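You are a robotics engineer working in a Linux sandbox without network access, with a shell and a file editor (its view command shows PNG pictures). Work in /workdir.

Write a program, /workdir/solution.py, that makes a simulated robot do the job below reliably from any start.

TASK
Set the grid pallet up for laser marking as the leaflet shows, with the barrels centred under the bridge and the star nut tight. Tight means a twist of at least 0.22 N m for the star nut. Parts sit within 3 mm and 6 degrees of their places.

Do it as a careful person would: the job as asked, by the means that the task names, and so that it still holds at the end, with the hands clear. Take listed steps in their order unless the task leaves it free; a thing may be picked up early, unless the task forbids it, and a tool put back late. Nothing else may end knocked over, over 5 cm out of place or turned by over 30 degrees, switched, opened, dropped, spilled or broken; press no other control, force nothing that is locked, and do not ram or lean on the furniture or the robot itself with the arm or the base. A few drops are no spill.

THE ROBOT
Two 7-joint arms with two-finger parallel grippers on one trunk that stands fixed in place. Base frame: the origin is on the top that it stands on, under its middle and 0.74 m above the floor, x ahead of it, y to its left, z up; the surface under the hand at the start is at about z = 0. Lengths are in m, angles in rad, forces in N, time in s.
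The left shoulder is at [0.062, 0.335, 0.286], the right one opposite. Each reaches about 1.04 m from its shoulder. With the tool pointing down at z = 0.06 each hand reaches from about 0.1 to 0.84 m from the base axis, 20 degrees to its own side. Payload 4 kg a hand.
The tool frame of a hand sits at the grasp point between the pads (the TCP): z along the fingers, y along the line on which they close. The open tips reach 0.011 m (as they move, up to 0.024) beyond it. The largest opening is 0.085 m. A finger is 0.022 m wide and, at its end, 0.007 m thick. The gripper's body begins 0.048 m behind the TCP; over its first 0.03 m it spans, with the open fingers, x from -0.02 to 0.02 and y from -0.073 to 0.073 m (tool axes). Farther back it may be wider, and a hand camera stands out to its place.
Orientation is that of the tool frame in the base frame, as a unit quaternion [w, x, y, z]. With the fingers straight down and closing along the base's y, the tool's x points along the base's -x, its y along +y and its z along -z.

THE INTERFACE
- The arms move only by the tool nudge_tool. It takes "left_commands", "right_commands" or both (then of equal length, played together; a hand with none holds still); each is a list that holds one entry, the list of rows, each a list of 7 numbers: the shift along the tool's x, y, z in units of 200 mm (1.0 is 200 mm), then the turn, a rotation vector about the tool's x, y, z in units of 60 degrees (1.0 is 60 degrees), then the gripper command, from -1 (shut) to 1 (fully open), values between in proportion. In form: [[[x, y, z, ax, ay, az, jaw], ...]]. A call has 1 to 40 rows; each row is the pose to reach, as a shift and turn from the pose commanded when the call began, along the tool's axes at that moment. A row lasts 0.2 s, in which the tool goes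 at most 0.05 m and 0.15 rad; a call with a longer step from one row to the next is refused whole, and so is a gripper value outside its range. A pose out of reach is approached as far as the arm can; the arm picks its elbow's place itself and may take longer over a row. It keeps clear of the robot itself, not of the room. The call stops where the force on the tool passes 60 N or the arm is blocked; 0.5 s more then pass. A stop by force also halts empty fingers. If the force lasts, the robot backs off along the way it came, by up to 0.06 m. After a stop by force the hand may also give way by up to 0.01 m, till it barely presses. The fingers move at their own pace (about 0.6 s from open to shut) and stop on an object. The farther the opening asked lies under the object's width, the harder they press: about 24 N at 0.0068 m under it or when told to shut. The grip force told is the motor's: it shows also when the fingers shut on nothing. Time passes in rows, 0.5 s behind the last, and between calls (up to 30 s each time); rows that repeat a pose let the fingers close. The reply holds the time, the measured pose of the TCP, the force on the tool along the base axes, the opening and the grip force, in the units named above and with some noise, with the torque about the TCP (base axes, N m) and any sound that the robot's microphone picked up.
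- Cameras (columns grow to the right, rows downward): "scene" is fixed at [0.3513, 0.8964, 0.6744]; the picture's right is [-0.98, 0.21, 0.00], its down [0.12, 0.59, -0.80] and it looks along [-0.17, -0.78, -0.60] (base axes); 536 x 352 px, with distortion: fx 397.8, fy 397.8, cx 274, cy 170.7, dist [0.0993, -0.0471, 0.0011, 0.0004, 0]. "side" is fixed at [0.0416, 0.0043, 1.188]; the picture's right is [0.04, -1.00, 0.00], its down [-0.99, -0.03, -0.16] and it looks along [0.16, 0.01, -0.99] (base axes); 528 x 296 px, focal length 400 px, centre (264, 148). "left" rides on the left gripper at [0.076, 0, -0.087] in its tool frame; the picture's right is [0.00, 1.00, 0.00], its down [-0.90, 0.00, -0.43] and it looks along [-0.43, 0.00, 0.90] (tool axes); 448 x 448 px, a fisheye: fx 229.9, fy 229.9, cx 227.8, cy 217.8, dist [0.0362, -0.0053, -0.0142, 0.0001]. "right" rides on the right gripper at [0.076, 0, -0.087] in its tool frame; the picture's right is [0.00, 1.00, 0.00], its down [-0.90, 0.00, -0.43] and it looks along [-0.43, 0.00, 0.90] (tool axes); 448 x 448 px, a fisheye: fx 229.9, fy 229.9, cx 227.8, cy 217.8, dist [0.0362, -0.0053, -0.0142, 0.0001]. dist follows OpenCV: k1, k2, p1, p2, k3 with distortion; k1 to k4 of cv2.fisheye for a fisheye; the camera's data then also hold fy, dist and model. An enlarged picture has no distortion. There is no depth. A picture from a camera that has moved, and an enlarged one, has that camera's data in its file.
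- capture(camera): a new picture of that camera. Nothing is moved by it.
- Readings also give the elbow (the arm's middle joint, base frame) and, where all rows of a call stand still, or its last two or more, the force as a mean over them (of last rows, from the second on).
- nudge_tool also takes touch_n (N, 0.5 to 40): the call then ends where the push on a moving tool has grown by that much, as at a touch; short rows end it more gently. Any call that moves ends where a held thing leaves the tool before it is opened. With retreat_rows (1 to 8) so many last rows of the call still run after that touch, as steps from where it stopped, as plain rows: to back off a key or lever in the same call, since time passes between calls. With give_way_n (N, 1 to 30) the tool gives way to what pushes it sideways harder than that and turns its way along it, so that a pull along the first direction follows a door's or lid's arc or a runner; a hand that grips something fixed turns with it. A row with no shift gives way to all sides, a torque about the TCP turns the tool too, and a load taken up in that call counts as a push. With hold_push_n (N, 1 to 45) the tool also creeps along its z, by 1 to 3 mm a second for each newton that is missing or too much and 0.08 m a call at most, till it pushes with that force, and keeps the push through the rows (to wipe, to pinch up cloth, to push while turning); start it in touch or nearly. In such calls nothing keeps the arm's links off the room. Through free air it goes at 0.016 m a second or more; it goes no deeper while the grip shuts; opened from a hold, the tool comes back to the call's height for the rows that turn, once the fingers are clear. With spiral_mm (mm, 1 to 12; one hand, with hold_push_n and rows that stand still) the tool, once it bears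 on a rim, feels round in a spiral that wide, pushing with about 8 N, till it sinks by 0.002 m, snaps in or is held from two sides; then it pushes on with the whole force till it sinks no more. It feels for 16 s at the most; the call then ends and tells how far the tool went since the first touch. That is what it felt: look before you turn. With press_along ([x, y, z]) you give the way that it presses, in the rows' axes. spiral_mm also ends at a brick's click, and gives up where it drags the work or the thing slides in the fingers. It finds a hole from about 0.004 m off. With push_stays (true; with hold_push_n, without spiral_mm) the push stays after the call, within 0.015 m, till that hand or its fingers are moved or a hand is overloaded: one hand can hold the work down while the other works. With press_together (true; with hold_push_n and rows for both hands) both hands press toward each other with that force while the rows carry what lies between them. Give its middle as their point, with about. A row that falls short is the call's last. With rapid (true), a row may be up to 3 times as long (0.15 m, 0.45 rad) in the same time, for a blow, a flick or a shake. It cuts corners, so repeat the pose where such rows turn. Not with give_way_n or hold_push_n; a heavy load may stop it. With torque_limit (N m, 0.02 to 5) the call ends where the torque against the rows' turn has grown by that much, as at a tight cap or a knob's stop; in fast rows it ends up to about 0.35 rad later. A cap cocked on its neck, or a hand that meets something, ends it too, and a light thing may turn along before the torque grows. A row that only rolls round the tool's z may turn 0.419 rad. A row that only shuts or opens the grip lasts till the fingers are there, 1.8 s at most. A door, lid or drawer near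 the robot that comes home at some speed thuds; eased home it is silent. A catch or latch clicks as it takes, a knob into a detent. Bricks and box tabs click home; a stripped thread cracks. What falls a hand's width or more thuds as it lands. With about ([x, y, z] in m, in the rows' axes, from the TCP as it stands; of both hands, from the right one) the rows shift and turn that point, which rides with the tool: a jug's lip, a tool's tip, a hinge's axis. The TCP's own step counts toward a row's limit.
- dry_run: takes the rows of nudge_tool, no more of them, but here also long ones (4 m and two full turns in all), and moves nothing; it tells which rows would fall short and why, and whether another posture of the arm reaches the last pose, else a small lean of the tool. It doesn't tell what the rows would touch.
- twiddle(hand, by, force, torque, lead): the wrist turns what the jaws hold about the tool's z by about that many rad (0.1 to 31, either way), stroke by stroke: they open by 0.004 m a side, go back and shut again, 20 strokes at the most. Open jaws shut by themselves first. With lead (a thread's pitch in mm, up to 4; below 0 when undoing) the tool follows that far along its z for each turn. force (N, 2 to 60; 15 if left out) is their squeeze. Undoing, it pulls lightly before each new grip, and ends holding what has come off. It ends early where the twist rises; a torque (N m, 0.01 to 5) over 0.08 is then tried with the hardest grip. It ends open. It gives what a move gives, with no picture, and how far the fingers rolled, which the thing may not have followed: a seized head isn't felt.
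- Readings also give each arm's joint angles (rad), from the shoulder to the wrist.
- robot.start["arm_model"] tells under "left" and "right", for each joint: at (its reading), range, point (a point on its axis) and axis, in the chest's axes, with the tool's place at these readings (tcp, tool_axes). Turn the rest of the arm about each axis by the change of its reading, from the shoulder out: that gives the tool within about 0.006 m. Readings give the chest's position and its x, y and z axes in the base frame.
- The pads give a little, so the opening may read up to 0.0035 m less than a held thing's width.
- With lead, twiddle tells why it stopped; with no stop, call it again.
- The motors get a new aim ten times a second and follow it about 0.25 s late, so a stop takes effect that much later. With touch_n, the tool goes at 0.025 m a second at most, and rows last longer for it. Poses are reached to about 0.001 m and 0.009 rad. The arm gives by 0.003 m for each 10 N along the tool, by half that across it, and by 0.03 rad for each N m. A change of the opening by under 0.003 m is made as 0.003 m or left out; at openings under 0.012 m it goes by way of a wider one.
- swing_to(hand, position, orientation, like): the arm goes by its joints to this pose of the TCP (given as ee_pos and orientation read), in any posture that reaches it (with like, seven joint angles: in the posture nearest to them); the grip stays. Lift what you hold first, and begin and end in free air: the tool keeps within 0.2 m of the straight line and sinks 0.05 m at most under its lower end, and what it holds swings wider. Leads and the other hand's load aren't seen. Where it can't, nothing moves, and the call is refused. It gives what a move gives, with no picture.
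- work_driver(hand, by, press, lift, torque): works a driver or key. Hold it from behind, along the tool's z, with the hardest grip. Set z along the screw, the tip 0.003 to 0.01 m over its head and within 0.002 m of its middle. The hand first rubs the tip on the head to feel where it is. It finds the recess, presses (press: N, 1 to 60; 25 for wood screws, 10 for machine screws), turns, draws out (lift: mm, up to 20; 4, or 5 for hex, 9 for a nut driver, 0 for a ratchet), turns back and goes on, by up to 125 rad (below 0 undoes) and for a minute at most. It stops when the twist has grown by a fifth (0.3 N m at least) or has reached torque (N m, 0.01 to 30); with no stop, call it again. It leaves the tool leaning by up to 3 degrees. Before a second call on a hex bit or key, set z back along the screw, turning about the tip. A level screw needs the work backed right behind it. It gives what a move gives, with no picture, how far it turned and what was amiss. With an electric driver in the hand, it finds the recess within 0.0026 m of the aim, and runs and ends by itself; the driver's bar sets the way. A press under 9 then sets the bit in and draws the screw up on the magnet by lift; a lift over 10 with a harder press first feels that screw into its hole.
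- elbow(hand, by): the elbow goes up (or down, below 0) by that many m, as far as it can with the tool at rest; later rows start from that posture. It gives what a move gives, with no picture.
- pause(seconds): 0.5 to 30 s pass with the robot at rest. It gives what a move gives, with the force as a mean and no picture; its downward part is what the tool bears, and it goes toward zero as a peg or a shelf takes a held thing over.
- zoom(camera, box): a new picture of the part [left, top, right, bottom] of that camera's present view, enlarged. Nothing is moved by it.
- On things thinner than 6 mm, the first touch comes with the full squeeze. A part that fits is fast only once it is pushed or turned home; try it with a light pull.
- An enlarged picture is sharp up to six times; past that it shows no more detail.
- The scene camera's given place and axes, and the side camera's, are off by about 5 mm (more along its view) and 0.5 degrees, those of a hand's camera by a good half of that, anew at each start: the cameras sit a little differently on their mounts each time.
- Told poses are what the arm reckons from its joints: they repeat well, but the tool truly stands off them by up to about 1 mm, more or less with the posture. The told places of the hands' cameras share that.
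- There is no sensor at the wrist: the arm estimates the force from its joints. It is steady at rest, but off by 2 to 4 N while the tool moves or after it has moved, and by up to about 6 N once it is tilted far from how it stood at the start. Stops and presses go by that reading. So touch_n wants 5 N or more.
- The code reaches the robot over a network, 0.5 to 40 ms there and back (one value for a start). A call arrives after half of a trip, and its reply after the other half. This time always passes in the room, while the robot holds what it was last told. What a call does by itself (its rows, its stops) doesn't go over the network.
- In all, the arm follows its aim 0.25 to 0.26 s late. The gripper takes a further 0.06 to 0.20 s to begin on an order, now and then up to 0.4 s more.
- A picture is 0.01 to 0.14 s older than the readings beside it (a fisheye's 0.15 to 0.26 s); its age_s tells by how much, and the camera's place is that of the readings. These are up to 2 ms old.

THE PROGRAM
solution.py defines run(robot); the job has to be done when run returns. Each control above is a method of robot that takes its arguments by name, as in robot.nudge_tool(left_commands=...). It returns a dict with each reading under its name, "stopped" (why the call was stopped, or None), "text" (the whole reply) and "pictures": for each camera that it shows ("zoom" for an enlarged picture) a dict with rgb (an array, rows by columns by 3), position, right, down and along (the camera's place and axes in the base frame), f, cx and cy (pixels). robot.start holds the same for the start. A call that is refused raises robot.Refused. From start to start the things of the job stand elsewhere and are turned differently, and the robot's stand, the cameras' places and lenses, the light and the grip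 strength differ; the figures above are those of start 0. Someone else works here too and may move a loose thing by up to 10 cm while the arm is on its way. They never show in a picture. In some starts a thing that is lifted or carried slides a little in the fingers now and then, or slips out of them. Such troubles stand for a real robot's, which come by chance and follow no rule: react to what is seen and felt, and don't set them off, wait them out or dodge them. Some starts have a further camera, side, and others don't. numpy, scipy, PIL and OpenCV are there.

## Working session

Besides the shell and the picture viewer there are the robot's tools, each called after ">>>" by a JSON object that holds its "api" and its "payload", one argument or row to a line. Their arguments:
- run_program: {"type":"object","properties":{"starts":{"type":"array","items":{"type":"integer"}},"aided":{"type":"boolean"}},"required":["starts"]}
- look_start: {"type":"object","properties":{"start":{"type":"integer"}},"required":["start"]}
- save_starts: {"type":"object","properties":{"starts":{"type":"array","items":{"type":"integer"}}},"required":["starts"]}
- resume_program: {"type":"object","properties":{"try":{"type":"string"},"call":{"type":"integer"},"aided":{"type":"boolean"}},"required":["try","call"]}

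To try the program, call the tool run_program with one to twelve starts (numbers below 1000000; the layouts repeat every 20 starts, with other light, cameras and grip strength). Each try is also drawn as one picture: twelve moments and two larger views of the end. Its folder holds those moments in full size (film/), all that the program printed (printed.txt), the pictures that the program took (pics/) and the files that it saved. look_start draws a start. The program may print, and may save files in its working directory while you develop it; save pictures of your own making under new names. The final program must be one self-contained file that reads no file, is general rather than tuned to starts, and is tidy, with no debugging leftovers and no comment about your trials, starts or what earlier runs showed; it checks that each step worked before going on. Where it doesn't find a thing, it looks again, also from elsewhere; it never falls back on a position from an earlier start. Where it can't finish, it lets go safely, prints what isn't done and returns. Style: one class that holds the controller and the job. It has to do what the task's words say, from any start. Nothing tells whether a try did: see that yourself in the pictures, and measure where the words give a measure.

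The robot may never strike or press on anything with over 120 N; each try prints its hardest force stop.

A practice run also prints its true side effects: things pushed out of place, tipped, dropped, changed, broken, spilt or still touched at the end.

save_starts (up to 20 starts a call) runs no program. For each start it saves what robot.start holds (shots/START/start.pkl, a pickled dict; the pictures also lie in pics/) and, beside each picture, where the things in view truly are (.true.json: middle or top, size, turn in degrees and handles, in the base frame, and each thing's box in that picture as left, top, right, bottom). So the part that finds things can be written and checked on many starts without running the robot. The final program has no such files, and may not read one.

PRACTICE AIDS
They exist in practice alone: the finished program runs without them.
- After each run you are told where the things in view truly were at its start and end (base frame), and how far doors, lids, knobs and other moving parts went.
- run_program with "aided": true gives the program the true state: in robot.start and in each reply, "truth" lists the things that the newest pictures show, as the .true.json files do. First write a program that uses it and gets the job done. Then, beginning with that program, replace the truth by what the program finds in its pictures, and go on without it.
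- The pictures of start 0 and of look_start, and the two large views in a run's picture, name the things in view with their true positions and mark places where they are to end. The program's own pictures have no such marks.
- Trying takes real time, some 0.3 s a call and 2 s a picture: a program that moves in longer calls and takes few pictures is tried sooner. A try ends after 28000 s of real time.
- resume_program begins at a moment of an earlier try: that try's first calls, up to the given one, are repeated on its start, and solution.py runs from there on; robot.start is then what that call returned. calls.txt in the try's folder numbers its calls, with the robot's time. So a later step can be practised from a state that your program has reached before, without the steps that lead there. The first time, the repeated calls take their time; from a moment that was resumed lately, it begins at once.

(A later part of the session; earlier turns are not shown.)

```bash
cd /workdir && sed -n 520,960p src/d_job.py
```

```text
            if best[0] > SURE:
                break
        share, thing = best
        if thing:
            self.things.insert(0, thing)
            thing.sure, thing.faint, self.headroom = share > SURE, share <= SURE, 0.0

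    def lose(self, thing, point=None):
        """Strikes a part from the list and looks for it where it was thought to be and round a point."""
        self.things = [other for other in self.things if other is not thing]
        self.headroom = top_of(thing) + 0.05 if thing.turns else 0.0
        point = middle_of(thing) if point is None else point
        self.seek(thing.kind, self.look_about(point, CRUISE), point[:2], (0.18, 0.18), thing)

    def measure(self, thing, pictures, span=0.008):
        """Tells whether the pictures show a part about where it was thought to lie, and corrects that."""
        kind, pictures = thing.kind, self.screened(pictures, middle_of(thing), thing)
        pose, share = lengthwise(pictures, kind, *refit(pictures, kind, thing.pose, span))
        if share <= 0.4:
            return False
        thing.pose, thing.seen_by = pose, pictures[0].hand
        if kind in (VEE, BRIDGE):       # these look much the same when they have turned over
            pose, better = refit(pictures, kind, rolled(kind, pose), 0.01)
            if better > share + 0.1:
                vars(thing).update(vars(loose_part(kind, pose, thing.seen_by)))
        return True

    def examine(self, thing):
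        """Measures a part from three sides."""
        points = around(thing.kind, thing.pose)
        return self.measure(thing, self.look_about(middle_of(thing), CRUISE, points), WIDELY)

    # -------------------------------------------------------------------------------- planning

    def cost(self, hand, pose, width, openings, obstacles):
        """How awkward it is to take or leave a part at this pose, and the best opening for it."""
        way = [pose, shift(z=0.012) @ pose, shift(z=0.035) @ pose, hover(pose),
               lifted(pose, CRUISE), lifted(hover(pose), CRUISE)]
        room = min(self.joint_room(hand, pose) for pose in way[:1] + way[3:])
        if room < 0 or pose[2, 3] + tip_reach(width) * pose[2, 2] - 0.011 * abs(pose[2, 0]) < 0.0005:
            return np.inf, None
        best, shut = (np.inf, None), self.gaps(hand, way[:1], hand_balls(width), obstacles)
        for rank, extra in enumerate(openings):
            opening = min(width + extra, OPEN)
            gaps = np.minimum(self.gaps(hand, way, hand_balls(opening), obstacles), shut)
            crowding = (np.clip(1 - gaps / 0.01, 0, 1) ** 2).sum() + 3000 * max(-gaps.min(), 0)
            best = min(best, (crowding + 0.4 * rank, opening))
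            if crowding < 0.4 or shut.min() < -0.005:
                break
        repeats = sum(apart(pose, other) < distance and close_to(pose, other, distance, angle)
                      for other, distance, angle in self.tried)
        return best[0] + max(1 - room / 0.4, 0) ** 2 + 4 * repeats, best[1]

    def grips(self, thing, jaws, leans):
        """Ways to hold a part: (cost for being lopsided, tool pose, that pose on the part, width)."""
        kind, up = thing.kind, thing.pose[2, :3]
        shifts = [(aside, higher) for aside, higher in SHIFTS if higher < 0.003 or not kind.rounding]
        for rank, way in enumerate(jaws):
            spots = [spot for spot in way.spots if thing.turns or spot[2] == way.spots[0][2]]
            for axis in way.axes[np.abs(way.axes @ up) < (0.1 if thing.flat else 0.72)]:
                pose = levelled(kind, thing.pose, up - (axis @ up) * axis)
                from_part, (x, y, _) = np.linalg.inv(pose), pose[:3, :3] @ axis
                for spot, lean, (aside, higher) in itertools.product(spots, leans, shifts):
                    point = apply(pose, spot) + aside * np.array([-y, x, 0])
                    point[2] = (max(point[2] - 0.006, 0.0008) + higher
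                                + 0.006 * np.cos(lean) + 0.011 * abs(np.sin(lean)))
                    tool = hand_pose(point, np.arctan2(x, -y), lean)
                    tool = tool @ shift(z=0.006 - tip_reach(way.width))
                    grip = from_part @ tool
                    cost = (3 * abs(lean) + 40 * abs(spot[0]) + 150 * higher + 300 * abs(aside)
                            + (6 + 1000 * higher) * abs(axis @ up) + 0.5 * rank
                            + (500 * shallow(kind, grip, way.width)) ** 2)
                    yield cost, tool, grip, way.width

    def best_release(self, hand, grip, width, goals, obstacles):
        """The cheapest of these poses to bring a part to that is held so: (cost, pose)."""
        best = np.inf, None
        for goal in upright_for(grip, goals):
            pose = goal @ grip
            cost = 0.1 * abs(self.posture(hand, pose)[5]) + abs(lean_of(pose))
            if cost < best[0]:
                cost += self.cost(hand, pose, width, (0.012, 0.006), obstacles)[0]
                best = min(best, (cost, goal), key=lambda option: option[0])
        return best

    def plan(self, thing, goals, obstacles, jaws, leans=LEANS):
        """The cheapest way to move a part to one of the goals; goals and obstacles are for each hand."""
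        goals = {hand: variants(thing.kind, goals[hand]) for hand in HANDS}
        body, surface = packed(boxes_of(thing.kind, np.eye(4))), skin(thing.kind, 3000)[0]
        best, limit = SimpleNamespace(cost=HOPELESS), HOPELESS
        for lopsided, pose, grip, width in sorted(self.grips(thing, jaws, leans), key=lambda grip: grip[0]):
            if lopsided > limit:
                break
            if not (len(upright_for(grip, goals["left"]))
                    and clasps(grip, width, body, surface + thing.kind.middle)):
                continue
            for hand in HANDS:
                cost, opening = self.cost(hand, pose, width, (0.02, 0.012, 0.006), obstacles[hand])
                away = step_between(self.tool(hand), hover(pose))
                cost += lopsided + 0.5 * min(np.linalg.norm(away[:3]), 0.6) + 0.1 * np.linalg.norm(away[3:])
                if cost < best.cost:
                    leaving, goal = self.best_release(hand, grip, width, goals[hand], obstacles[hand])
                    if cost + leaving < best.cost:
                        best = SimpleNamespace(cost=cost + leaving, hand=hand, pick=pose, grip=grip,
                                               width=width, opening=opening, goal=goal, step=None)
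                        limit = (lopsided + best.cost) / 2
        return best

    def free_spots(self, hand, thing, rest):
        """Poses for a part to rest so on the bare mat, where it is easy to get at, turned all round."""
        points = np.array([(x, self.centre[1] + y, 0.015)
                           for x in np.arange(0.12, 0.53, 0.02) for y in np.arange(-0.46, 0.47, 0.02)])
        room = box_distance(points, self.obstacles(hand, but=thing)).min(axis=1) - max(thing.kind.half)
        reach = np.abs(np.hypot(*(points - self.shoulder[hand])[:, :2].T) - 0.44)
        merit = (np.minimum(room, 0.06) - np.maximum(reach - 0.14, 0)
                 - 0.05 * np.hypot(*(points - middle_of(thing))[:, :2].T))
        spot = shift(*points[merit.argmax(), :2])
        return [spot @ turn("z", yaw) @ rest for yaw in np.arange(16) * np.pi / 8]

    def pushes(self, thing):
        """Ways to push a part lengthwise into the open: (cost, hand, tool pose behind it, shift)."""
        kind, lengths = thing.kind, np.arange(0, 0.33, 0.01)
        body = apply(thing.pose, skin(kind, 200)[0] + kind.middle)
        others = packed(self.keep_out + self.tall + self.on_bench(but=thing))
        obstacles = {hand: self.obstacles(hand, but=thing) for hand in HANDS}
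        for forth, aslant in itertools.product((0, np.pi), (0, 0.04, -0.04, 0.1, -0.1, 0.2, -0.2)):
            yaw = heading(thing.pose) + forth
            ahead = turn("z", yaw + aslant)[:3, 0]
            room = np.array([box_distance(body + length * ahead, others).min() for length in lengths])
            free = np.minimum.accumulate(room) > min(room[0], 0) - 0.002
            gains = (np.minimum(room, 0.03) - room[0] - 0.03 * lengths)[free]
            if gains.max() < 0.005:
                continue
            way = (lengths[gains.argmax()] + 0.01) * ahead
            x, y, _ = middle_of(thing) - (kind.half[0] + 0.02) * turn("z", yaw)[:3, 0]
            for hand, side, aside in itertools.product(HANDS, (1, -1), (0, 0.007, -0.007)):
                pose = hand_pose((x, y, tip_reach(0) + 0.001), yaw + side * np.pi / 2) @ shift(aside)
                cost = max(self.cost(hand, shift(*share * way) @ pose, 0, (0,), obstacles[hand])[0]
                           for share in np.linspace(0, 1, 6))
                yield cost + 10 * abs(aslant) + 200 * (abs(aside) - gains.max()), hand, pose, way

    def next_move(self, thing, step):
        """The plan that takes a part to its place, or else to the mat, nearer to upright if it can."""
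        kind, options = thing.kind, []
        obstacles = {hand: self.obstacles(hand, but=thing) for hand in HANDS}
        nearer = {hand: self.free_spots(hand, thing, kind.rests[max(thing.turns - 1, 0)]) for hand in HANDS}
        if thing.flat and not thing.turns:
            plan = self.plan(thing, {hand: [self.pallet[hand] @ step.place] for hand in HANDS},
                             obstacles, kind.jaws[:1], LEANS[:1] if kind is NUT else LEANS)
            plan.step = step
            options.append((plan.cost - 4 * step.tries, plan))
        if not options or options[0][0] > 2:
            plan = self.plan(thing, nearer, obstacles, kind.jaws)
            options.append((plan.cost, plan))
        if thing.turns and options[0][0] > 8:       # it may first go where the turn comes easier
            spots = np.vstack([self.free_spots(hand, thing, thing.rest)[::2] for hand in HANDS])
            onward = np.array([self.plan(loose_part(kind, spot), nearer, obstacles, kind.jaws,
                                         STEEP_LEANS).cost for spot in spots])
            easy = dict.fromkeys(HANDS, spots[onward < onward.min() + 1])
            plan = self.plan(thing, easy, obstacles, kind.jaws)
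            options.append((plan.cost + onward.min() + 2, plan))
        options = [option for option in options if option[1].cost < HOPELESS]
        return min(options, key=lambda option: option[0], default=(0, None))[1]

    # -------------------------------------------------------------------------------- handling

    def holds(self, thing):
        """Whether the opening of the hand that took a part still tells of it."""
        least, most = thing.openings
        return least < self.readings[thing.hand + "_width"] < most

    def push_out(self, thing):
        """Pushes a hemmed-in part out along the mat with shut fingers; tells whether it was tried."""
        if thing.kind.rounding or abs(thing.pose[2, 0]) > 0.1 or bottom_of(thing.kind, thing.pose) > 0.003:
            return False
        cost, hand, pose, way = min(self.pushes(thing), key=lambda push: push[0], default=[np.inf] * 4)
        if cost > AWKWARD:
            return False
        self.opening[hand] = 0.0
        if self.travel(hand, shift(z=0.04) @ pose):
            if self.lower(hand, pose[2, 3], 0.003, 8) < 0.002:
                self.slide(hand, shift(*way) @ self.tool(hand), 0.005, touch_n=15)
                thing.pose = shift(*self.tool(hand)[:2, 3] - pose[:2, 3]) @ thing.pose
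            self.slide(hand, shift(z=0.04) @ self.tool(hand))
        return True

    def take(self, thing, step):
        """Goes to a part, measures it and grips it; gives the plan for it, or None."""
        kind, measured = thing.kind, None
        sure, thing.sure = thing.sure, False
        for _ in range(5):
            plan = self.next_move(thing, step)
            if sure and (plan is None or plan.cost > AWKWARD) and self.push_out(thing) or plan is None:
                self.lose(thing)
                return None
            hand, above = plan.hand, hover(plan.pick)
            if measured == hand and close_to(self.tool(hand), above, 0.02, 0.4):
                break
            self.opening[hand] = min(plan.width + 0.03, OPEN)
            if not self.travel(hand, above):
                self.tried.append((plan.pick, 0.04, 0.45))
                return None
            measured = hand
            if not self.measure(thing, [self.look(hand, around(kind, thing.pose))]) and not sure:
                self.lose(thing)
                return None
        self.opening[hand] = plan.opening
        self.tried += [(plan.pick @ turn("z", yaw), 0.004 * step.tries, 0.2) for yaw in (0, np.pi)]
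        rise = np.clip(top_of(thing) - plan.pick[2, 3] + 0.034, 0.012, 0.06)
        self.settle(hand, plan.pick @ shift(z=-rise), 0.0006)
        deeper = min(shallow(kind, plan.grip, plan.width), 0.004)
        self.slide(hand, shift(z=-deeper) @ plan.pick, 0.003, touch_n=8)
        if self.tool(hand)[2, 3] < plan.pick[2, 3] + 0.003:
            self.set_jaws(hand, 0.0)
            thing.hand, thing.width = hand, plan.width
            thing.grip = plan.grip @ np.linalg.inv(plan.pick) @ self.tool(hand)
            thing.openings = plan.width - 0.005, plan.width + 0.003
            if not thing.flat:      # the pads may have caught it by its edges
                thing.openings = 0.68 * plan.width, plan.width + 0.009
            if (self.holds(thing) and (self.measure_grip(thing, lifted=False) or sure)
                    and close_to(thing.grip, plan.grip, 0.01, 0.3)):
                self.held = thing
                return plan
            self.set_jaws(hand, plan.opening)
        self.slide(hand, self.tool(hand) @ shift(z=-0.04))
        self.lose(thing)
        return None

    def measure_grip(self, thing, lifted=True):
        """Tells whether a part is seen in the fingers, and notes how; lifted, it may slide and tilt."""
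        tool, kind = self.tool(thing.hand), thing.kind
        expected = tool @ np.linalg.inv(thing.grip)
        corners = around(kind, expected)
        pictures = [self.look(thing.hand, np.vstack([corners, corners - (0, 0, 0.008 * lifted)]))]
        pads = shift(*apply(tool, (0, 0, tip_reach(thing.width) - 0.006))) @ turn("z", heading(tool))
        span, trust = (0.003, 0.002, 0, 0, 0, 0), (0.003, 0.002, 0.0001, 0.002, 0.002, 0.005)
        if lifted:
            span, trust = (0.004, 0.001, 0.008, 0, 0.15, 0), (0.0005, 0.001, 0.003, 0.002, 0.015, 0.005)
        pose, share = lengthwise(pictures, kind, *fit(pictures, kind, expected, pads, span, trust))
        if share > 0.3:
            thing.grip = np.linalg.inv(pose) @ tool
        return share > 0.3

    def measure_goal(self, hand, goal):
        """Where a goal on the pallet is, by the holes that the camera sees round the held part."""
        pallet = self.pallet[hand]
        near = HOLES[np.hypot(*(apply(pallet, HOLES) - goal[:3, 3])[:, :2].T) < 0.07]
        picture = self.look(hand, apply(pallet, near))
        picture.blinds += boxes_of(self.held.kind, self.tool(hand) @ np.linalg.inv(self.held.grip))
        picture.blinds += [box for thing in self.things if thing.placed
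                           for box in boxes_of(thing.kind, thing.pose)]
        seen, share = fit([picture], PALLET, pallet, shift(*goal[:3, 3]), (0.002, 0.002, 0, 0, 0, 0),
                          (0.002, 0.002, 0.001, 0.003, 0.003, 0.01))
        return seen @ np.linalg.inv(pallet) @ goal if share > 0.3 else goal

    def set_down(self, hand, goal, step=None):
        """Carries the held part over a goal and lowers it by touch; tells whether it got there.

        Without a step the goal is on the mat, where any touch will do.
        """
        thing, rims = self.held, step.rims if step else []
        doubt = 0.0 if thing.flat else 0.012         # how much lower an edge of it may hang
        entry = doubt + max(rims, default=0.005 if step else 0.03)
        slack = doubt + (0.01 if thing.kind is NUT else min(rims, default=0.016) / 2)
        self.slide(hand, shift(z=0.02) @ self.tool(hand), 0.008)
        above = shift(z=entry + 0.02) @ goal @ thing.grip
        if not (self.holds(thing) and self.travel(hand, above)):
            if self.holds(thing):
                self.tried.append((goal @ thing.grip, 0.04, 0.45))
            return False
        for _ in range(3):
            if not self.holds(thing):
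                break
            self.measure_grip(thing)
            seen = self.measure_goal(hand, goal) if step else goal
            seat = seen @ thing.grip
            self.settle(hand, shift(z=entry + 0.006) @ seat, 0.0003 if step else 0.001)
            if not self.holds(thing):
                break
            over = self.lower(hand, seat[2, 3] - 0.008, 0.002, 6) - 0.008
            if over > slack and all(abs(over - rim) > 0.005 for rim in rims):
                over = self.lower(hand, seat[2, 3] - 0.008, 0.002, 14) - 0.008
            elif over > slack:
                tool = self.tool(hand)
                self.follow(hand, [tool] * 2, hold_push_n=10, spiral_mm=3,
                            press_along=(-tool[2, :3]).tolist())
                over = self.lower(hand, seat[2, 3] - 0.008, 0.002, 6) - 0.008
            if over < slack or not step:
                vars(thing).update(vars(loose_part(thing.kind, seen)))
                return self.holds(thing)
            self.slide(hand, shift(z=entry + 0.02 - over) @ self.tool(hand), 0.005)
        return False

    def let_go(self, hand):
        """Opens the fingers as far as there is room and backs off to look."""
        tool, thing = self.tool(hand), self.held
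        width = max(thing.width, self.readings[hand + "_width"] - 0.001)
        opening = self.cost(hand, tool, width, (0.012, 0.006), self.obstacles(hand))[1]
        self.set_jaws(hand, opening or width + 0.006)
        self.held = None
        self.slide(hand, tool @ shift(z=-0.04), 0.01)
        self.opening[hand] = min(thing.width + 0.03, OPEN)
        self.slide(hand, hover(tool))

    def lay_aside(self, hand):
        """Sets the held part down on the mat, as low as the fingers allow; tells whether it got there."""
        thing, obstacles = self.held, self.obstacles(hand)
        spots = variants(thing.kind, self.free_spots(hand, thing, thing.rest))
        for height in (0.0, 0.004, 0.008, 0.014):
            _, goal = self.best_release(hand, thing.grip, thing.width, shift(z=height) @ spots, obstacles)
            if goal is not None:
                return self.set_down(hand, goal)
        return False

    def recover(self, hand, goal):
        """Looks for the part that has left the fingers: at its goal if that is near, else all round."""
        thing, tool = self.held, self.tool(hand)
        self.held, self.shaken = None, True
        self.slide(hand, lifted(tool, CRUISE))
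        self.opening[hand] = OPEN
        vars(thing).update(vars(loose_part(thing.kind, goal)))
        point = middle_of(thing)
        if (thing.kind is NUT or apart(tool, goal @ thing.grip) > 0.04 or not self.examine(thing)
                or np.linalg.norm(middle_of(thing) - point) > 0.002):
            self.lose(thing, tool[:3, 3])

    def tighten(self, hand):
        """Screws the held nut down until its twist rises to the torque asked, and lets go of it."""
        nut = self.held
        tight = any("torque" in self.call("twiddle", hand=hand, by=31, torque=TWIST, lead=1.25)
                    for _ in range(5))
        turned = self.tool(hand) @ np.linalg.inv(nut.grip)
        nut.pose = shift(*nut.pose[:3, 3]) @ turn("z", heading(turned))
        self.let_go(hand)
        pictures = self.look_about(middle_of(nut), CRUISE + 0.02, around(NUT, nut.pose))
        seen, share = refit(pictures, NUT, nut.pose, 0.003, 0.007)
        if not tight or share < 0.3 or seen[2, 3] - nut.pose[2, 3] > 0.003:
            raise RuntimeError("the star nut could not be screwed down tight")

    # ------------------------------------------------------------------------------- the steps

    def steps(self):
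        """The leaflet's steps. rims are the heights over its place at which a part may catch."""
        blue, red = self.by_tint[:2], self.by_tint[-2:]
        vee, nest = (shift(*pair.mean(axis=0)) @ turn("z", np.arctan2(*(pair[1] - pair[0])[1::-1]))
                     for pair in (red, blue))
        stud = apply(self.pallet["left"], red.mean(axis=0))
        self.low.append(rod(stud, (*stud[:2], STUD_TOP - 0.004), 0.004))
        steps = [(PIN, shift(*hole) @ shift(z=-SOCKET), [SOCKET]) for hole in (*red, *blue)]
        steps += [(VEE, vee, [STUD_TOP - TOP, 0.018]), (NEST, nest, [0.018]),
                  (TAG, nest @ shift(z=0.022), [0.005, 0.002])]
        steps += [(BARREL, vee @ shift(x, 0, 0.033) @ turn("z", np.pi / 2), []) for x in (0.03, -0.03)]
        steps += [(BRIDGE, vee @ shift(z=0.033), [STUD_TOP - TOP - 0.042]),
                  (NUT, vee @ shift(z=0.052), [STUD_TOP - TOP - 0.052])]
        return [SimpleNamespace(kind=kind, place=place, rims=rims, thing=None, tries=0, rounds=0)
                for kind, place, rims in steps]

    def sits(self, thing, step):
        """Whether a part lies well within what the job allows of its place."""
        place, middle = self.pallet[thing.seen_by] @ step.place, shift(*thing.kind.middle)
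        miss = step_between(place @ middle, thing.pose @ middle)
        askew = abs(np.sin(heading(thing.pose) - heading(place)))
        return (not thing.turns and np.hypot(*miss[:2]) < 0.0023 and abs(miss[2]) < 0.004
                and np.hypot(*thing.pose[2, :2]) < 0.05 and (askew < 0.07 or thing.kind.period < np.pi))

    def work_on(self, step):
        """Brings a step one move nearer to being done."""
        kind = step.kind
        loose = [thing for thing in self.things if thing.kind is kind and not thing.placed]
        if not loose:
            self.seek(kind, self.look_round(LOOK_YAWS[step.rounds % len(LOOK_YAWS)]), self.centre, BENCH)
            step.rounds += 1
            return
        thing = loose[0]
        if kind is not NUT and self.sits(thing, step):
            step.thing, thing.placed = thing, True
            return
        plan = self.take(thing, step)
        if plan is None:
            return
        hand, there = plan.hand, self.set_down(plan.hand, plan.goal, plan.step)
        if there and plan.step and kind is NUT:
            self.tighten(hand)
            step.thing = thing
        elif there or self.holds(thing) and self.lay_aside(hand):
            self.let_go(hand)
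            if not (self.measure(thing, [self.look(hand, around(kind, thing.pose))], 0.004)
                    or self.examine(thing)):
                self.lose(thing)
        elif self.holds(thing):
            raise RuntimeError(f"the {kind.name} cannot be set down")
        else:
            self.recover(hand, plan.goal)

    def review(self, steps):
        """Looks again at the parts that merely lie in their places, and reopens the steps of strays."""
        steps = [step for step in steps if step.thing and step.kind in (TAG, BARREL, BRIDGE)]
        self.shaken = False
        if not steps:
            return
        points = np.vstack([around(step.kind, step.thing.pose) for step in steps])
        pictures = self.look_about((points.min(axis=0) + points.max(axis=0)) / 2, CRUISE, points)
        for step in steps:
            thing = step.thing
            if not (self.measure(thing, pictures, WIDELY) and self.sits(thing, step)):
                if not (self.examine(thing) and self.sits(thing, step)):
                    step.thing, thing.placed = None, False
                    self.lose(thing)

    def run(self):
        steps = []
        try:
            self.find_bench()
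            steps = self.steps()
            while not all(step.thing for step in steps):
                step = next(step for step in steps if not step.thing)
                step.tries += 1
                if step.tries > 14:
                    raise RuntimeError(f"the {step.kind.name} could not be put in its place")
                self.work_on(step)
                if self.shaken or step is steps[-3] and step.thing:
                    self.review(steps)
        except (RuntimeError, ValueError, self.robot.Refused) as trouble:
            missing = [step.kind.name for step in steps if not step.thing]
            print(f"Not done: {trouble}. Still to be set up: {', '.join(missing) or 'everything'}.")
        self.withdraw()

    def withdraw(self):
        """Lets go of what is still held and takes the hands clear."""
        if self.held:
            hand = self.held.hand
            if self.holds(self.held) and not self.lay_aside(hand):
                self.lower(hand, 0.0, 0.005, 6)
            self.let_go(hand)
        for hand in HANDS:
            self.park(hand)


def run(robot):
    PalletJob(robot).run()
```

```bash
cd /workdir && sed -n 1,30p solution.py; ls runs | tail -5; ls runs/052_* | head -40
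```

```text
"""Set the grid pallet up for laser marking, in the order of the leaflet.

Four pins go into the ringed holes, the vee block onto the red pins and the nest onto the blue
ones, the tag into the nest, the barrels into the vees, the bridge onto the stud, and the star nut
is screwed down on it.

The hand cameras are calibrated on the pallet's hole grid. Each part is found by its shape, measured
again in the fingers just above its place, set down by touch and looked at afterwards.
Lengths are in m and angles in rad; a pose is a 4 x 4 matrix.
"""
import itertools
from types import SimpleNamespace

import cv2
import numpy as np
from scipy import ndimage
from scipy.optimize import least_squares
from scipy.spatial import ConvexHull
from scipy.spatial.transform import Rotation

MM = 0.001
HANDS = ("left", "right")
SIDE = {"left": 1, "right": -1}
OTHER = {"left": "right", "right": "left"}


# ------------------------------------------------------------------------------------ geometry

def shift(x=0.0, y=0.0, z=0.0):
    pose = np.eye(4)
052_start307
052_start308
052_start309
052_start310
052_start311
runs/052_start300:
calls.txt
film
film.png
pics
printed.txt
solution.py

runs/052_start301:
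calls.txt
film
film.png
pics
printed.txt
solution.py

runs/052_start302:
calls.txt
film
film.png
pics
printed.txt
solution.py

runs/052_start303:
calls.txt
film
film.png
pics
printed.txt
solution.py

runs/052_start304:
calls.txt
film
film.png
pics
printed.txt
solution.py
```

```bash
cd /workdir && sed -n 225,490p solution.py
```

```text
    pose, level = poses[index], levelled(kind, poses[index], kind.rests[rest][2, :3])
    change = (level - pose)[:3, :3] @ (np.diag(kind.half) if kind.axle is None else kind.axle * kind.half)
    flat = np.abs(change).max() < 0.002
    if flat:
        sink = min(np.subtract((0, TOP, kind.stand), bottom_of(kind, level)), key=abs)
        pose = shift(z=sink if abs(sink) < 0.003 else 0) @ level
    return SimpleNamespace(kind=kind, pose=pose, rest=kind.rests[rest], turns=kind.turns[rest],
                           flat=flat, seen_by=seen_by, placed=False, sure=False, faint=False)


GRID = np.array(list(itertools.product(np.arange(-60, 61, 40), np.arange(-100, 101, 40))))
TOP = 0.02                      # height of the pallet's face
STUD_TOP = 0.085
SOCKET = 0.012                  # depth of its holes
HOLES = np.c_[GRID * MM, np.full(len(GRID), TOP)]
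X, Y, Z = np.eye(3)
LYING, ON_SIDE, OVER = turn("y", np.pi / 2), turn("x", np.pi / 2), turn("x", np.pi)
TUMBLED = [(LYING, 1), (ON_SIDE, 2), (OVER, 2)]

PALLET = shape("pallet", [brick(-92, 92, 130, 0, 20), brick(-12, 12, 152, 0, 9)],
               [circle(6.2, 20, *at) for at in GRID], "metal")
LEAFLET = shape("leaflet", [brick(0, 40, 210, 0, 1)], [], "sheet")
RACK = shape("pin rack", [brick(-85, 85, 15, 0, 13)], [], "grey")
TRAY = shape("tray", [brick(-108, 108, 30, 0, 5)], [], "sheet")
PIN = shape("locating pin", [lathed((4.65, 0), (6, 1.4), (6, 28.6), (4.65, 30))],
            [circle(4.65, 30), circle(6, 28.6), circle(4.65, 0)[::-1], circle(6, 1.4)[::-1]],
            "steel", [(LYING, 1)], np.pi / 8, np.pi, rounding=0.004, axle=Z,
            jaws=[jaw(spokes(8), 12, [0], [24, 18, 12, 6]), jaw(Z, 30, [0], [15])])
VEE = shape("vee block",
            [brick(-74, 74, 20, 0, 20)] + both_ends(
                np.vstack([brick(19, 30, 20, 19, 20), brick(19, 22, 20, 27, 28)]),
                np.vstack([brick(30, 41, 20, 19, 20), brick(38, 41, 20, 27, 28)])),
            bore(6.5, -60) + bore(5, 0) + bore(6.5, 60), "red", TUMBLED,
            jaws=[jaw(Y, 40, [0, 15, 30, 55], [11]), jaw(Z, 20, [0, 60], [10]), jaw(Z, 28, [20], [14])])
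NEST = shape("plate nest",
             [brick(-50, 50, 19, 0, 20)] + both_ends(
                 brick(49.5, 59.5, 29.5, 0, 22), brick(56, 59.5, 29.5, 0, 26.4),
                 brick(50, 56, 1.5, 0, 26.4) + (0, 0.028, 0),
                 brick(50, 56, 1.5, 0, 26.4) - (0, 0.028, 0)),
             bore(6.5, -40) + bore(6.5, 40), "blue", TUMBLED,
             jaws=[jaw(Y, 38, [0, 20, 32], [11]), jaw(Z, 20, [0, 25], [10]), jaw(Y, 59, [54], [11])])
TAG = shape("blank tag", [brick(-55, 55, 25, 0, 3)], [], "yellow", roll=np.pi, stand=0.014,
            jaws=[jaw(Y, 50, [0, 20, 35], [1])])
BARREL = shape("sensor barrel", [apply(LYING, lathed((8, -35), (9, -34), (9, 34), (8, 35)))],
               [apply(LYING, circle(8, 35)), apply(LYING, circle(8, -35)[::-1])],
               "steel", [(LYING, 1)], roll=np.pi / 8, rounding=0.007, axle=X, stand=0.009,
               jaws=[jaw(spokes(8)[:, ::-1], 18, [0, 10, 18, 26], [0]), jaw(X, 70, [0], [0])])
BRIDGE = shape("clamp bridge", [brick(-47, 47, 10, 9, 19)] + both_ends(brick(40, 47, 10, 0, 10)),
               [circle(4.8, 19), brick(-47, 47, 10, 19, 19)[[0, 4, 6, 2]]], "dark", TUMBLED,
               jaws=[jaw(Y, 20, [0, 15, 30], [13]), jaw(Z, 10, [0, 24], [14])])
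NUT = shape("star nut",
            [lathed((9, 0), (9, 11)), lathed((12.5, 10), (12.5, 24), (11.3, 25))] + [
                lathed((4.6, 10), (6, 11.4), (6, 22.6), (4.6, 24),
                       x=13 * np.cos(at), y=13 * np.sin(at))
                for at in np.arange(6) * np.pi / 3],
            [], "knob", [(turn("z", np.pi / 2) @ ON_SIDE, 1), (OVER, 2)], np.pi / 3, rounding=0.01,
            jaws=[jaw(spokes(3, np.pi / 6), 34.5, [0], [15]), jaw(spokes(3), 38, [0], [15]),
                  jaw(Z, 25, [0], [12.5])])
KIT = [(VEE, 1), (NEST, 1), (TAG, 1), (NUT, 1), (BARREL, 2), (BRIDGE, 1), (PIN, 4)]

# -------------------------------------------------------------------------------------- vision

def project(picture, points):
    """Pixels of points of the base frame."""
    x, y, z = np.moveaxis((points - picture.pose[:3, 3]) @ picture.pose[:3, :3], -1, 0)
    if picture.fisheye is None:
        scale = picture.f / np.maximum(z, 1e-3)
    else:
        aside = np.hypot(x, y) + 1e-9
        angle = np.minimum(np.arctan2(aside, z), 1.2)
        scale = picture.f * angle * np.polyval([*picture.fisheye[::-1], 1], angle ** 2) / aside
    return np.stack([picture.cx + scale * x, picture.cy + scale * y], axis=-1)


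def in_view(picture, points, margin=0.0):
    """Which points lie in the picture and not behind one of the boxes that block its view."""
    pixels = project(picture, points)
    size = np.array(picture.rgb.shape[1::-1])
    seen = ((pixels > 3) & (pixels < size - 4)).all(axis=-1)
    if picture.fisheye is not None:
        seen &= np.linalg.norm(pixels - (picture.cx, picture.cy), axis=-1) < 0.52 * size[0]
    for pose, half, rounding in picture.blinds:
        eye = (picture.pose[:3, 3] - pose[:3, 3]) @ pose[:3, :3]
        rays = (points - picture.pose[:3, 3]) @ pose[:3, :3] + 1e-9
        half = np.add(half, rounding + margin)
        a, b = (-half - eye) / rays, (half - eye) / rays
        enter, leave = np.minimum(a, b).max(axis=-1), np.maximum(a, b).min(axis=-1)
        seen &= (enter > leave) | (enter > 1) | (leave < 0)
    return seen


def colour_at(picture, points, image=None):
    """What the picture, or an image of its size, shows at points of the base frame."""
    pixels = np.atleast_2d(project(picture, points)).astype(np.float32)
    maps = pixels if pixels.ndim == 3 else pixels[None]
    values = cv2.remap(picture.rgb if image is None else image, maps[..., 0], maps[..., 1],
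                       cv2.INTER_LINEAR, borderMode=cv2.BORDER_REPLICATE)
    return values if pixels.ndim == 3 else values[0]


def colour_maps(rgb, pixel):
    """How much each pixel, of this size on the bench, looks like the mat or like a kind of thing."""
    def ramp(value, low, high):
        return np.clip((value - low) / (high - low), 0, 1)

    r, g, b = np.moveaxis(cv2.GaussianBlur(rgb, (0, 0), 0.6), -1, 0)
    total = r + g + b + 20
    maps = {"red": ramp((r - 2 * g + b) / total, 0.1, 0.4) * ramp((r - b) / total, 0.0, 0.15),
            "blue": ramp((b - np.maximum(r, g)) / total, 0.05, 0.22),
            "yellow": ramp((np.minimum(r, 1.3 * g) - b) / total, 0.08, 0.22)}
    maps["yellow"] *= 1 - ramp((r - 2 * g + b) / total, 0.15, 0.3)
    maps["mat"] = ramp((g - r) / (g + r + 12), 0.07, 0.2) * (1 - maps["blue"])
    maps["grey"] = np.clip(1 - sum(maps.values()), 0, 1)
    on_mat = np.float32(maps["mat"] > 0.9)
    usual = np.median(g[on_mat > 0]) if on_mat.sum() > 500 else 110
    nearby = ((cv2.GaussianBlur(g * on_mat, (0, 0), 7) + 0.05 * usual)
              / (cv2.GaussianBlur(on_mat, (0, 0), 7) + 0.05))
    light = ramp(total / 3 / nearby, 0.7, 0.95)
    maps["metal"], maps["dark"] = maps["grey"] * light, maps["grey"] * (1 - light)
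    scale = max(0.0011 / pixel, 1.0)
    calm = scale * ndimage.gaussian_gradient_magnitude(np.log(total), 0.9 * scale) < 0.022
    for name, colour, size in (("steel", "metal", 0.018), ("knob", "yellow", 0.04)):
        # a small part stands out from a wide face of its own colour by its gleams and shades
        inner = ndimage.distance_transform_edt(calm & (maps[colour] > 0.5)) > 1.5 * scale
        faces = ndimage.label(inner)[0]
        wide = inner & (np.bincount(faces.ravel())[faces] > (size / pixel) ** 2)
        maps[name] = maps[colour] * (1 - cv2.dilate(np.uint8(wide), cv2.getStructuringElement(
            cv2.MORPH_ELLIPSE, (2 * int(3.5 * scale) + 1,) * 2)))
    maps["sheet"] = 1 - maps["mat"]
    return maps


def stencils(kind, pose, cell):
    """Weights over a thing's footprint and over a band around it, for cv2.filter2D."""
    size = int((np.linalg.norm(apply(pose, kind.corners)[:, :2], axis=1).max() + 0.016) / cell)
    body = np.zeros((2 * size + 1,) * 2, np.uint8)
    for solid in kind.solids:
        hull = cv2.convexHull(np.float32(apply(pose, solid)[:, :2] / cell + size))
        cv2.fillConvexPoly(body, np.int32(hull * 16), 1, shift=4)
    inside = ndimage.distance_transform_edt(body) * cell > 0.002
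    outside = ndimage.distance_transform_edt(1 - body) * cell
    band = np.float32((outside > 0.003) & (outside < 0.012))
    if kind is PALLET:          # its holes count as much as its outline
        holes = np.int32(np.round(apply(pose, HOLES)[:, :2] / cell + size))
        band[holes[:, 1], holes[:, 0]] = band.sum() / len(holes)
    if kind is LEAFLET:         # only its front edge and its two corners stand on the mat
        y, x = (np.indices(body.shape) - size) * cell
        depth = x * pose[0, 0] + y * pose[1, 0]
        band *= np.where(depth > 0, 8.0, 1.0) * (depth < 0.02)
    return np.float32(inside / inside.sum()), np.float32(band / band.sum())


def search(pictures, kind, rests, centre, reach, cell=0.002):
    """Likely places of a kind within `reach` (x, y) of a centre, as (score, pose), the best first.

    The pictures are merged into views from straight above, at the height of its top in each rest.
    """
    x, y = (middle + np.arange(-half, half, cell) for middle, half in zip(centre, reach))
    points = np.stack(np.broadcast_arrays(x, y[:, None], TOP), axis=-1)
    weights = []
    for picture in pictures:
        coarse = points[1::3, 1::3]
        distance = np.linalg.norm(coarse - picture.pose[:3, 3], axis=-1)
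        weight = in_view(picture, coarse, 0.004) * (picture.pose[2, 3] / distance) ** 3 / distance
        weights.append(cv2.resize(np.float32(weight), (len(x), len(y))) ** 2)

    def from_above(colour, height, unseen):
        level = np.dstack([points[..., :2], np.full(points.shape[:2], height)])
        return (sum(weight * colour_at(picture, level, picture.maps[colour])
                    for picture, weight in zip(pictures, weights) if weight.any())
                + 0.01 * unseen) / (sum(weights) + 0.01)

    found = []
    for rest in rests:
        corners, disc = apply(rest, kind.corners), on_end(kind, rest)
        alike = from_above(kind.colour, max(corners[:, 2].max() - (0.001 if disc else 0.004), 0), 0.3)
        period = kind.period if rest[2, 2] > 0.9 else np.pi
        count = 1 if disc else max(int(period * np.abs(corners[:, :2]).max() / 0.008), 6)
        yaws = (np.arange(count) / count - 0.5) * period
        best, best_yaw = np.full(alike.shape, -1.0), np.zeros(alike.shape)
        for yaw in np.arange(-0.4, 0.41, 0.02) if kind is LEAFLET else yaws:
            inside, band = stencils(kind, turn("z", yaw) @ rest, cell)
            score = cv2.filter2D(alike, -1, inside - band, borderType=cv2.BORDER_CONSTANT)
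            best_yaw[score > best] = yaw
            best = np.maximum(best, score)
        best = cv2.GaussianBlur(best, (0, 0), 0.7)
        peaks = (best == ndimage.maximum_filter(best, int(0.02 / cell))) & (best > 0.2)
        found += [(best[row, column], shift(x[column], y[row]) @ turn("z", best_yaw[row, column]) @ rest)
                  for row, column in np.argwhere(peaks)]
    return sorted(found, key=lambda place: -place[0])


def mat_round(pictures, kind, pose):
    """The share of a ring round a thing on which one of the pictures shows the bare mat."""
    ring = circle(np.linalg.norm(kind.half) / MM, 0) + apply(pose, kind.middle) * (1, 1, 0)
    return np.max([in_view(picture, ring) * colour_at(picture, ring, picture.maps["mat"])
                   for picture in pictures], axis=0).mean()


def skin(kind, count):
    """Points spread over a kind's surface, about its middle, and their normals."""
    hulls = [ConvexHull(solid) for solid in kind.solids]
    faces = np.vstack([hull.points[hull.simplices] for hull in hulls])
    areas = np.linalg.norm(np.cross(faces[:, 1] - faces[:, 0], faces[:, 2] - faces[:, 0]), axis=1)
    chosen = np.searchsorted(np.cumsum(areas), (np.arange(count) + 0.5) / count * areas.sum())
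    points = np.einsum("pc,pci->pi", np.random.default_rng(0).dirichlet(np.ones(3), count), faces[chosen])
    normals = np.vstack([hull.equations for hull in hulls])[chosen, :3]
    beside = np.c_[points + 0.0005 * normals, np.ones(count)]
    bare = np.all([(beside @ hull.equations.T).max(axis=1) > 0 for hull in hulls], axis=0)
    return points[bare] - kind.middle, normals[bare]


def locate(pictures, kind, centre, solid):
    """The pose of a part that has fallen near a point, and the share of its edges that was found.

    For each way that it can lie, a swarm of poses seeks the one that best fills its silhouettes
    while it rests on the bench or on the solid boxes.
    """
    size = np.linalg.norm(kind.half) + 0.02
    cell, corner = size / 30, np.array([centre[0] - size, centre[1] - size, -0.01])
    counts = 61, 61, int((0.08 + size) / cell)
    points = (corner + cell * np.moveaxis(np.indices(counts), 0, -1)).reshape(61, -1, 3)
    votes = [(in_view(picture, points) * (2 * colour_at(picture, points, picture.maps[kind.colour]) - 1))
             .reshape(counts) for picture in pictures]
    room = np.array([np.minimum(box_distance(part, solid).min(axis=1), part[:, 2])
                     for part in points]).reshape(counts)
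    z = points[..., 2].reshape(counts)
    fall = z - cell - np.maximum.accumulate(np.where(room < 0.001, z, -1), axis=2)
    room = np.where(room > 0, np.maximum(room, fall), room)      # only what is under it bears it
    rays = np.array([picture.pose[:3, 3] - centre for picture in pictures])
    rays /= np.linalg.norm(rays, axis=1, keepdims=True)
    body, normals = skin(kind, 400)

    def merit(middles, turns):
        cells = ((body @ np.swapaxes(turns, 1, 2) + middles[:, None] - corner) / cell).T
        facing = np.abs(normals @ (rays @ turns).transpose(1, 2, 0))
        filled = np.mean([share * ndimage.map_coordinates(vote, cells, order=1)
                          for share, vote in zip(facing, votes)], axis=(0, 1))
        return 2 * filled - 20 * np.abs(ndimage.map_coordinates(room, cells, order=1).min(axis=0))

    random, found = np.random.default_rng(0), []
    for rest, half_turn in itertools.product(kind.rests, (0, np.pi)):
        lever = np.abs(body @ rest[:3, :3].T).mean(axis=0)
        lever = np.r_[1, 1, 1, 2 * np.hypot(lever[[1, 0, 0]], lever[[2, 2, 1]])]
        states = random.uniform((-0.012, -0.012, 0, -0.3, -0.3, 0), (0.012, 0.012, 0.05, 0.3, 0.3, np.pi),
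                                (1000, 6)) + (*centre[:2], apply(rest, kind.middle)[2], 0, 0, half_turn)
        for spread in 0.006 * 0.82 ** np.arange(14):
            turns = Rotation.from_euler("xyz", states[:, 3:]).as_matrix() @ rest[:3, :3]
            order = np.argsort(0.05 * np.hypot(*states[:, 3:5].T) - merit(states[:, :3], turns))[:40]
            states = np.repeat(states[order], 10, axis=0)
            states[1:] += random.normal(0, spread, (399, 6)) * random.random((399, 1)) / lever
        middle, guess, tilt = shift(*states[0, :3]), np.eye(4), min(0.003 / max(kind.half), 0.15)
        guess[:3, :3] = turns[order[0]]
        pose, share = fit(pictures, kind, middle @ guess @ shift(*-kind.middle), middle,
                          (0.002, 0.002, 0.002, tilt, tilt, tilt), (0.004, 0.004, 0.004, 0.1, 0.1, 0.1))
        found.append((merit(apply(pose, [kind.middle]), pose[None, :3, :3])[0] + 0.7 * share
                      + 0.02 * (pose[2, 2] > 0.7), share, pose))
    _, share, pose = max(found, key=lambda place: place[0])
    return pose, share


def outline(picture, kind, pose):
    """Points on the edges of a thing that the picture shows, and their outward pixel normals."""
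    def normals_of(pixels):
        along = np.roll(pixels, -1, axis=0) - pixels
        length = np.linalg.norm(along, axis=1) + 1e-9
```

```bash
cd /workdir && cat build.sh pv.py x_slip.py; ls *.py; ls runs/052_start311/pics | wc -l; grep -n "" runs/052_start311/calls.txt | sed -n 1,10p
```

```text
#!/bin/bash
cd /workdir; cat src/a_head.py src/b_parts.py src/c_vision.py src/d_job.py > solution.py
[ "$1" = final ] || cat dbg.py $1 >> solution.py
python3 -c "import ast;ast.parse(open('solution.py').read())"; wc -l solution.py
import glob,json,cv2,numpy as np,re,sys
from PIL import Image
from ortho import tile
run,a,b,cols,sz=sys.argv[1],int(sys.argv[2]),int(sys.argv[3]),int(sys.argv[4]),int(sys.argv[5]); st=int(sys.argv[6]) if len(sys.argv)>6 else 1
def n(f): return int(re.match(r'(\d+)',f.split('/')[-1])[1])
fs=[f for f in sorted(glob.glob('runs/%s*/pics/*.png'%run),key=n) if a<=n(f)<=b][::st]
ims=[]
for f in fs:
    im=cv2.resize(np.array(Image.open(f).convert('RGB')),(sz,sz),interpolation=cv2.INTER_AREA)
    j=json.load(open(f[:-4]+'.json')); p=np.array(j['position']); al=np.array(j['along']); q=p+al*(0.02-p[2])/al[2]
    cv2.putText(im,'%d (%d,%d)'%(n(f),q[0]*1e3,q[1]*1e3),(2,12),0,0.42,(255,255,0)); ims.append(im)
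tile(ims,cols)

def run(robot):
    j=PalletJob(_R(robot)); _J[0]=j
    rng=np.random.default_rng(int(abs(robot.start['left_ee_pos'][0])*1e4)+int(robot.start['pictures']['left']['rgb'].sum()))
    PROB={'locating pin':.2,'vee block':.4,'plate nest':.4,'blank tag':.5,'sensor barrel':.45,'clamp bridge':.5,'star nut':.5}
    done=set(); tr0=PalletJob.travel; f0=PalletJob.follow; st={'armed':False}
    sd0=PalletJob.set_down
    def set_down(s,hand,goal,step=None):
        st['armed']=step is not None and id(step) not in done and rng.random()<PROB[s.held.kind.name]
        if step is not None: done.add(id(step))
        return sd0(s,hand,goal,step)
    def travel(s,hand,goal):
        st['in']=st['armed'] and s.held is not None and s.held.hand==hand; return tr0(s,hand,goal)
    def follow(s,hand,poses,**o):
        if not(st['armed'] and s.held and s.held.hand==hand and sys._getframe(1).f_code.co_name=='travel'): return f0(s,hand,poses,**o)
        st['armed']=False; n=len(poses); k=int(min(rng.integers(max(n//3,2),n+2),n-1))
        if k>30: f0(s,hand,poses[:k-20]); poses=poses[k-20:]; k=20
        tool=s.tool(hand); P=(list(poses)+[poses[-1]]*2)[:k+2]
        rows=[[*(step_between(tool,p)/np.repeat([.2,np.pi/3],3)).tolist(),-1 if i<k-1 else 1] for i,p in enumerate(P)]
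        s.call('nudge_tool',**{hand+'_commands':[rows]}); s.set_jaws(hand,0.0)
        _log('INJECT',s.held.kind.name,'row',k,'of',n); return False
    PalletJob.set_down=set_down; PalletJob.follow=follow
    try: j.run()
    except Exception:
        import traceback; traceback.print_exc(file=_sys.stdout)
    _dump()
sys=_sys
cal.py
cd1.py
cd2.py
chk.py
dbg.py
dd.py
dev1.py
ed.py
er.py
er2.py
er3.py
er4.py
er5.py
fa.py
final_a.py
fl.py
fl2.py
fl3.py
fv.py
gs.py
kin.py
ld.py
lf.py
lf2.py
lib0.py
mont.py
nt.py
og.py
og2.py
og3.py
ortho.py
pv.py
rf.py
rf2.py
sk.py
sk2.py
sk3.py
sk4.py
sk5.py
sk6.py
sk7.py
sk8.py
sk9.py
sm.py
solution.py
sv.py
sv2.py
t0.py
t1.py
t2.py
tp.py
tp10.py
tp2.py
tp3.py
tp4.py
tp5.py
tp6.py
tp7.py
tp8.py
tp9.py
ud.py
up.py
vc.py
vs.py
vt.py
vt1.py
vt2.py
vt3.py
vt4.py
vt5.py
vt6.py
vt7.py
vt8.py
x_along.py
x_drag.py
x_drop.py
x_hem.py
x_move.py
x_post.py
x_probe.py
x_slip.py
x_survey.py
x_tag.py
x_tag2.py
x_tumble.py
534
1:1 7.4 s swing_to
2:2 15.2 s swing_to
3:3 16.3 s nudge_tool
4:4 17.3 s pause
5:5 17.3 s capture
6:6 19.9 s nudge_tool
7:7 20.9 s pause
8:8 20.9 s capture
9:9 23.5 s nudge_tool
10:10 24.5 s pause
```

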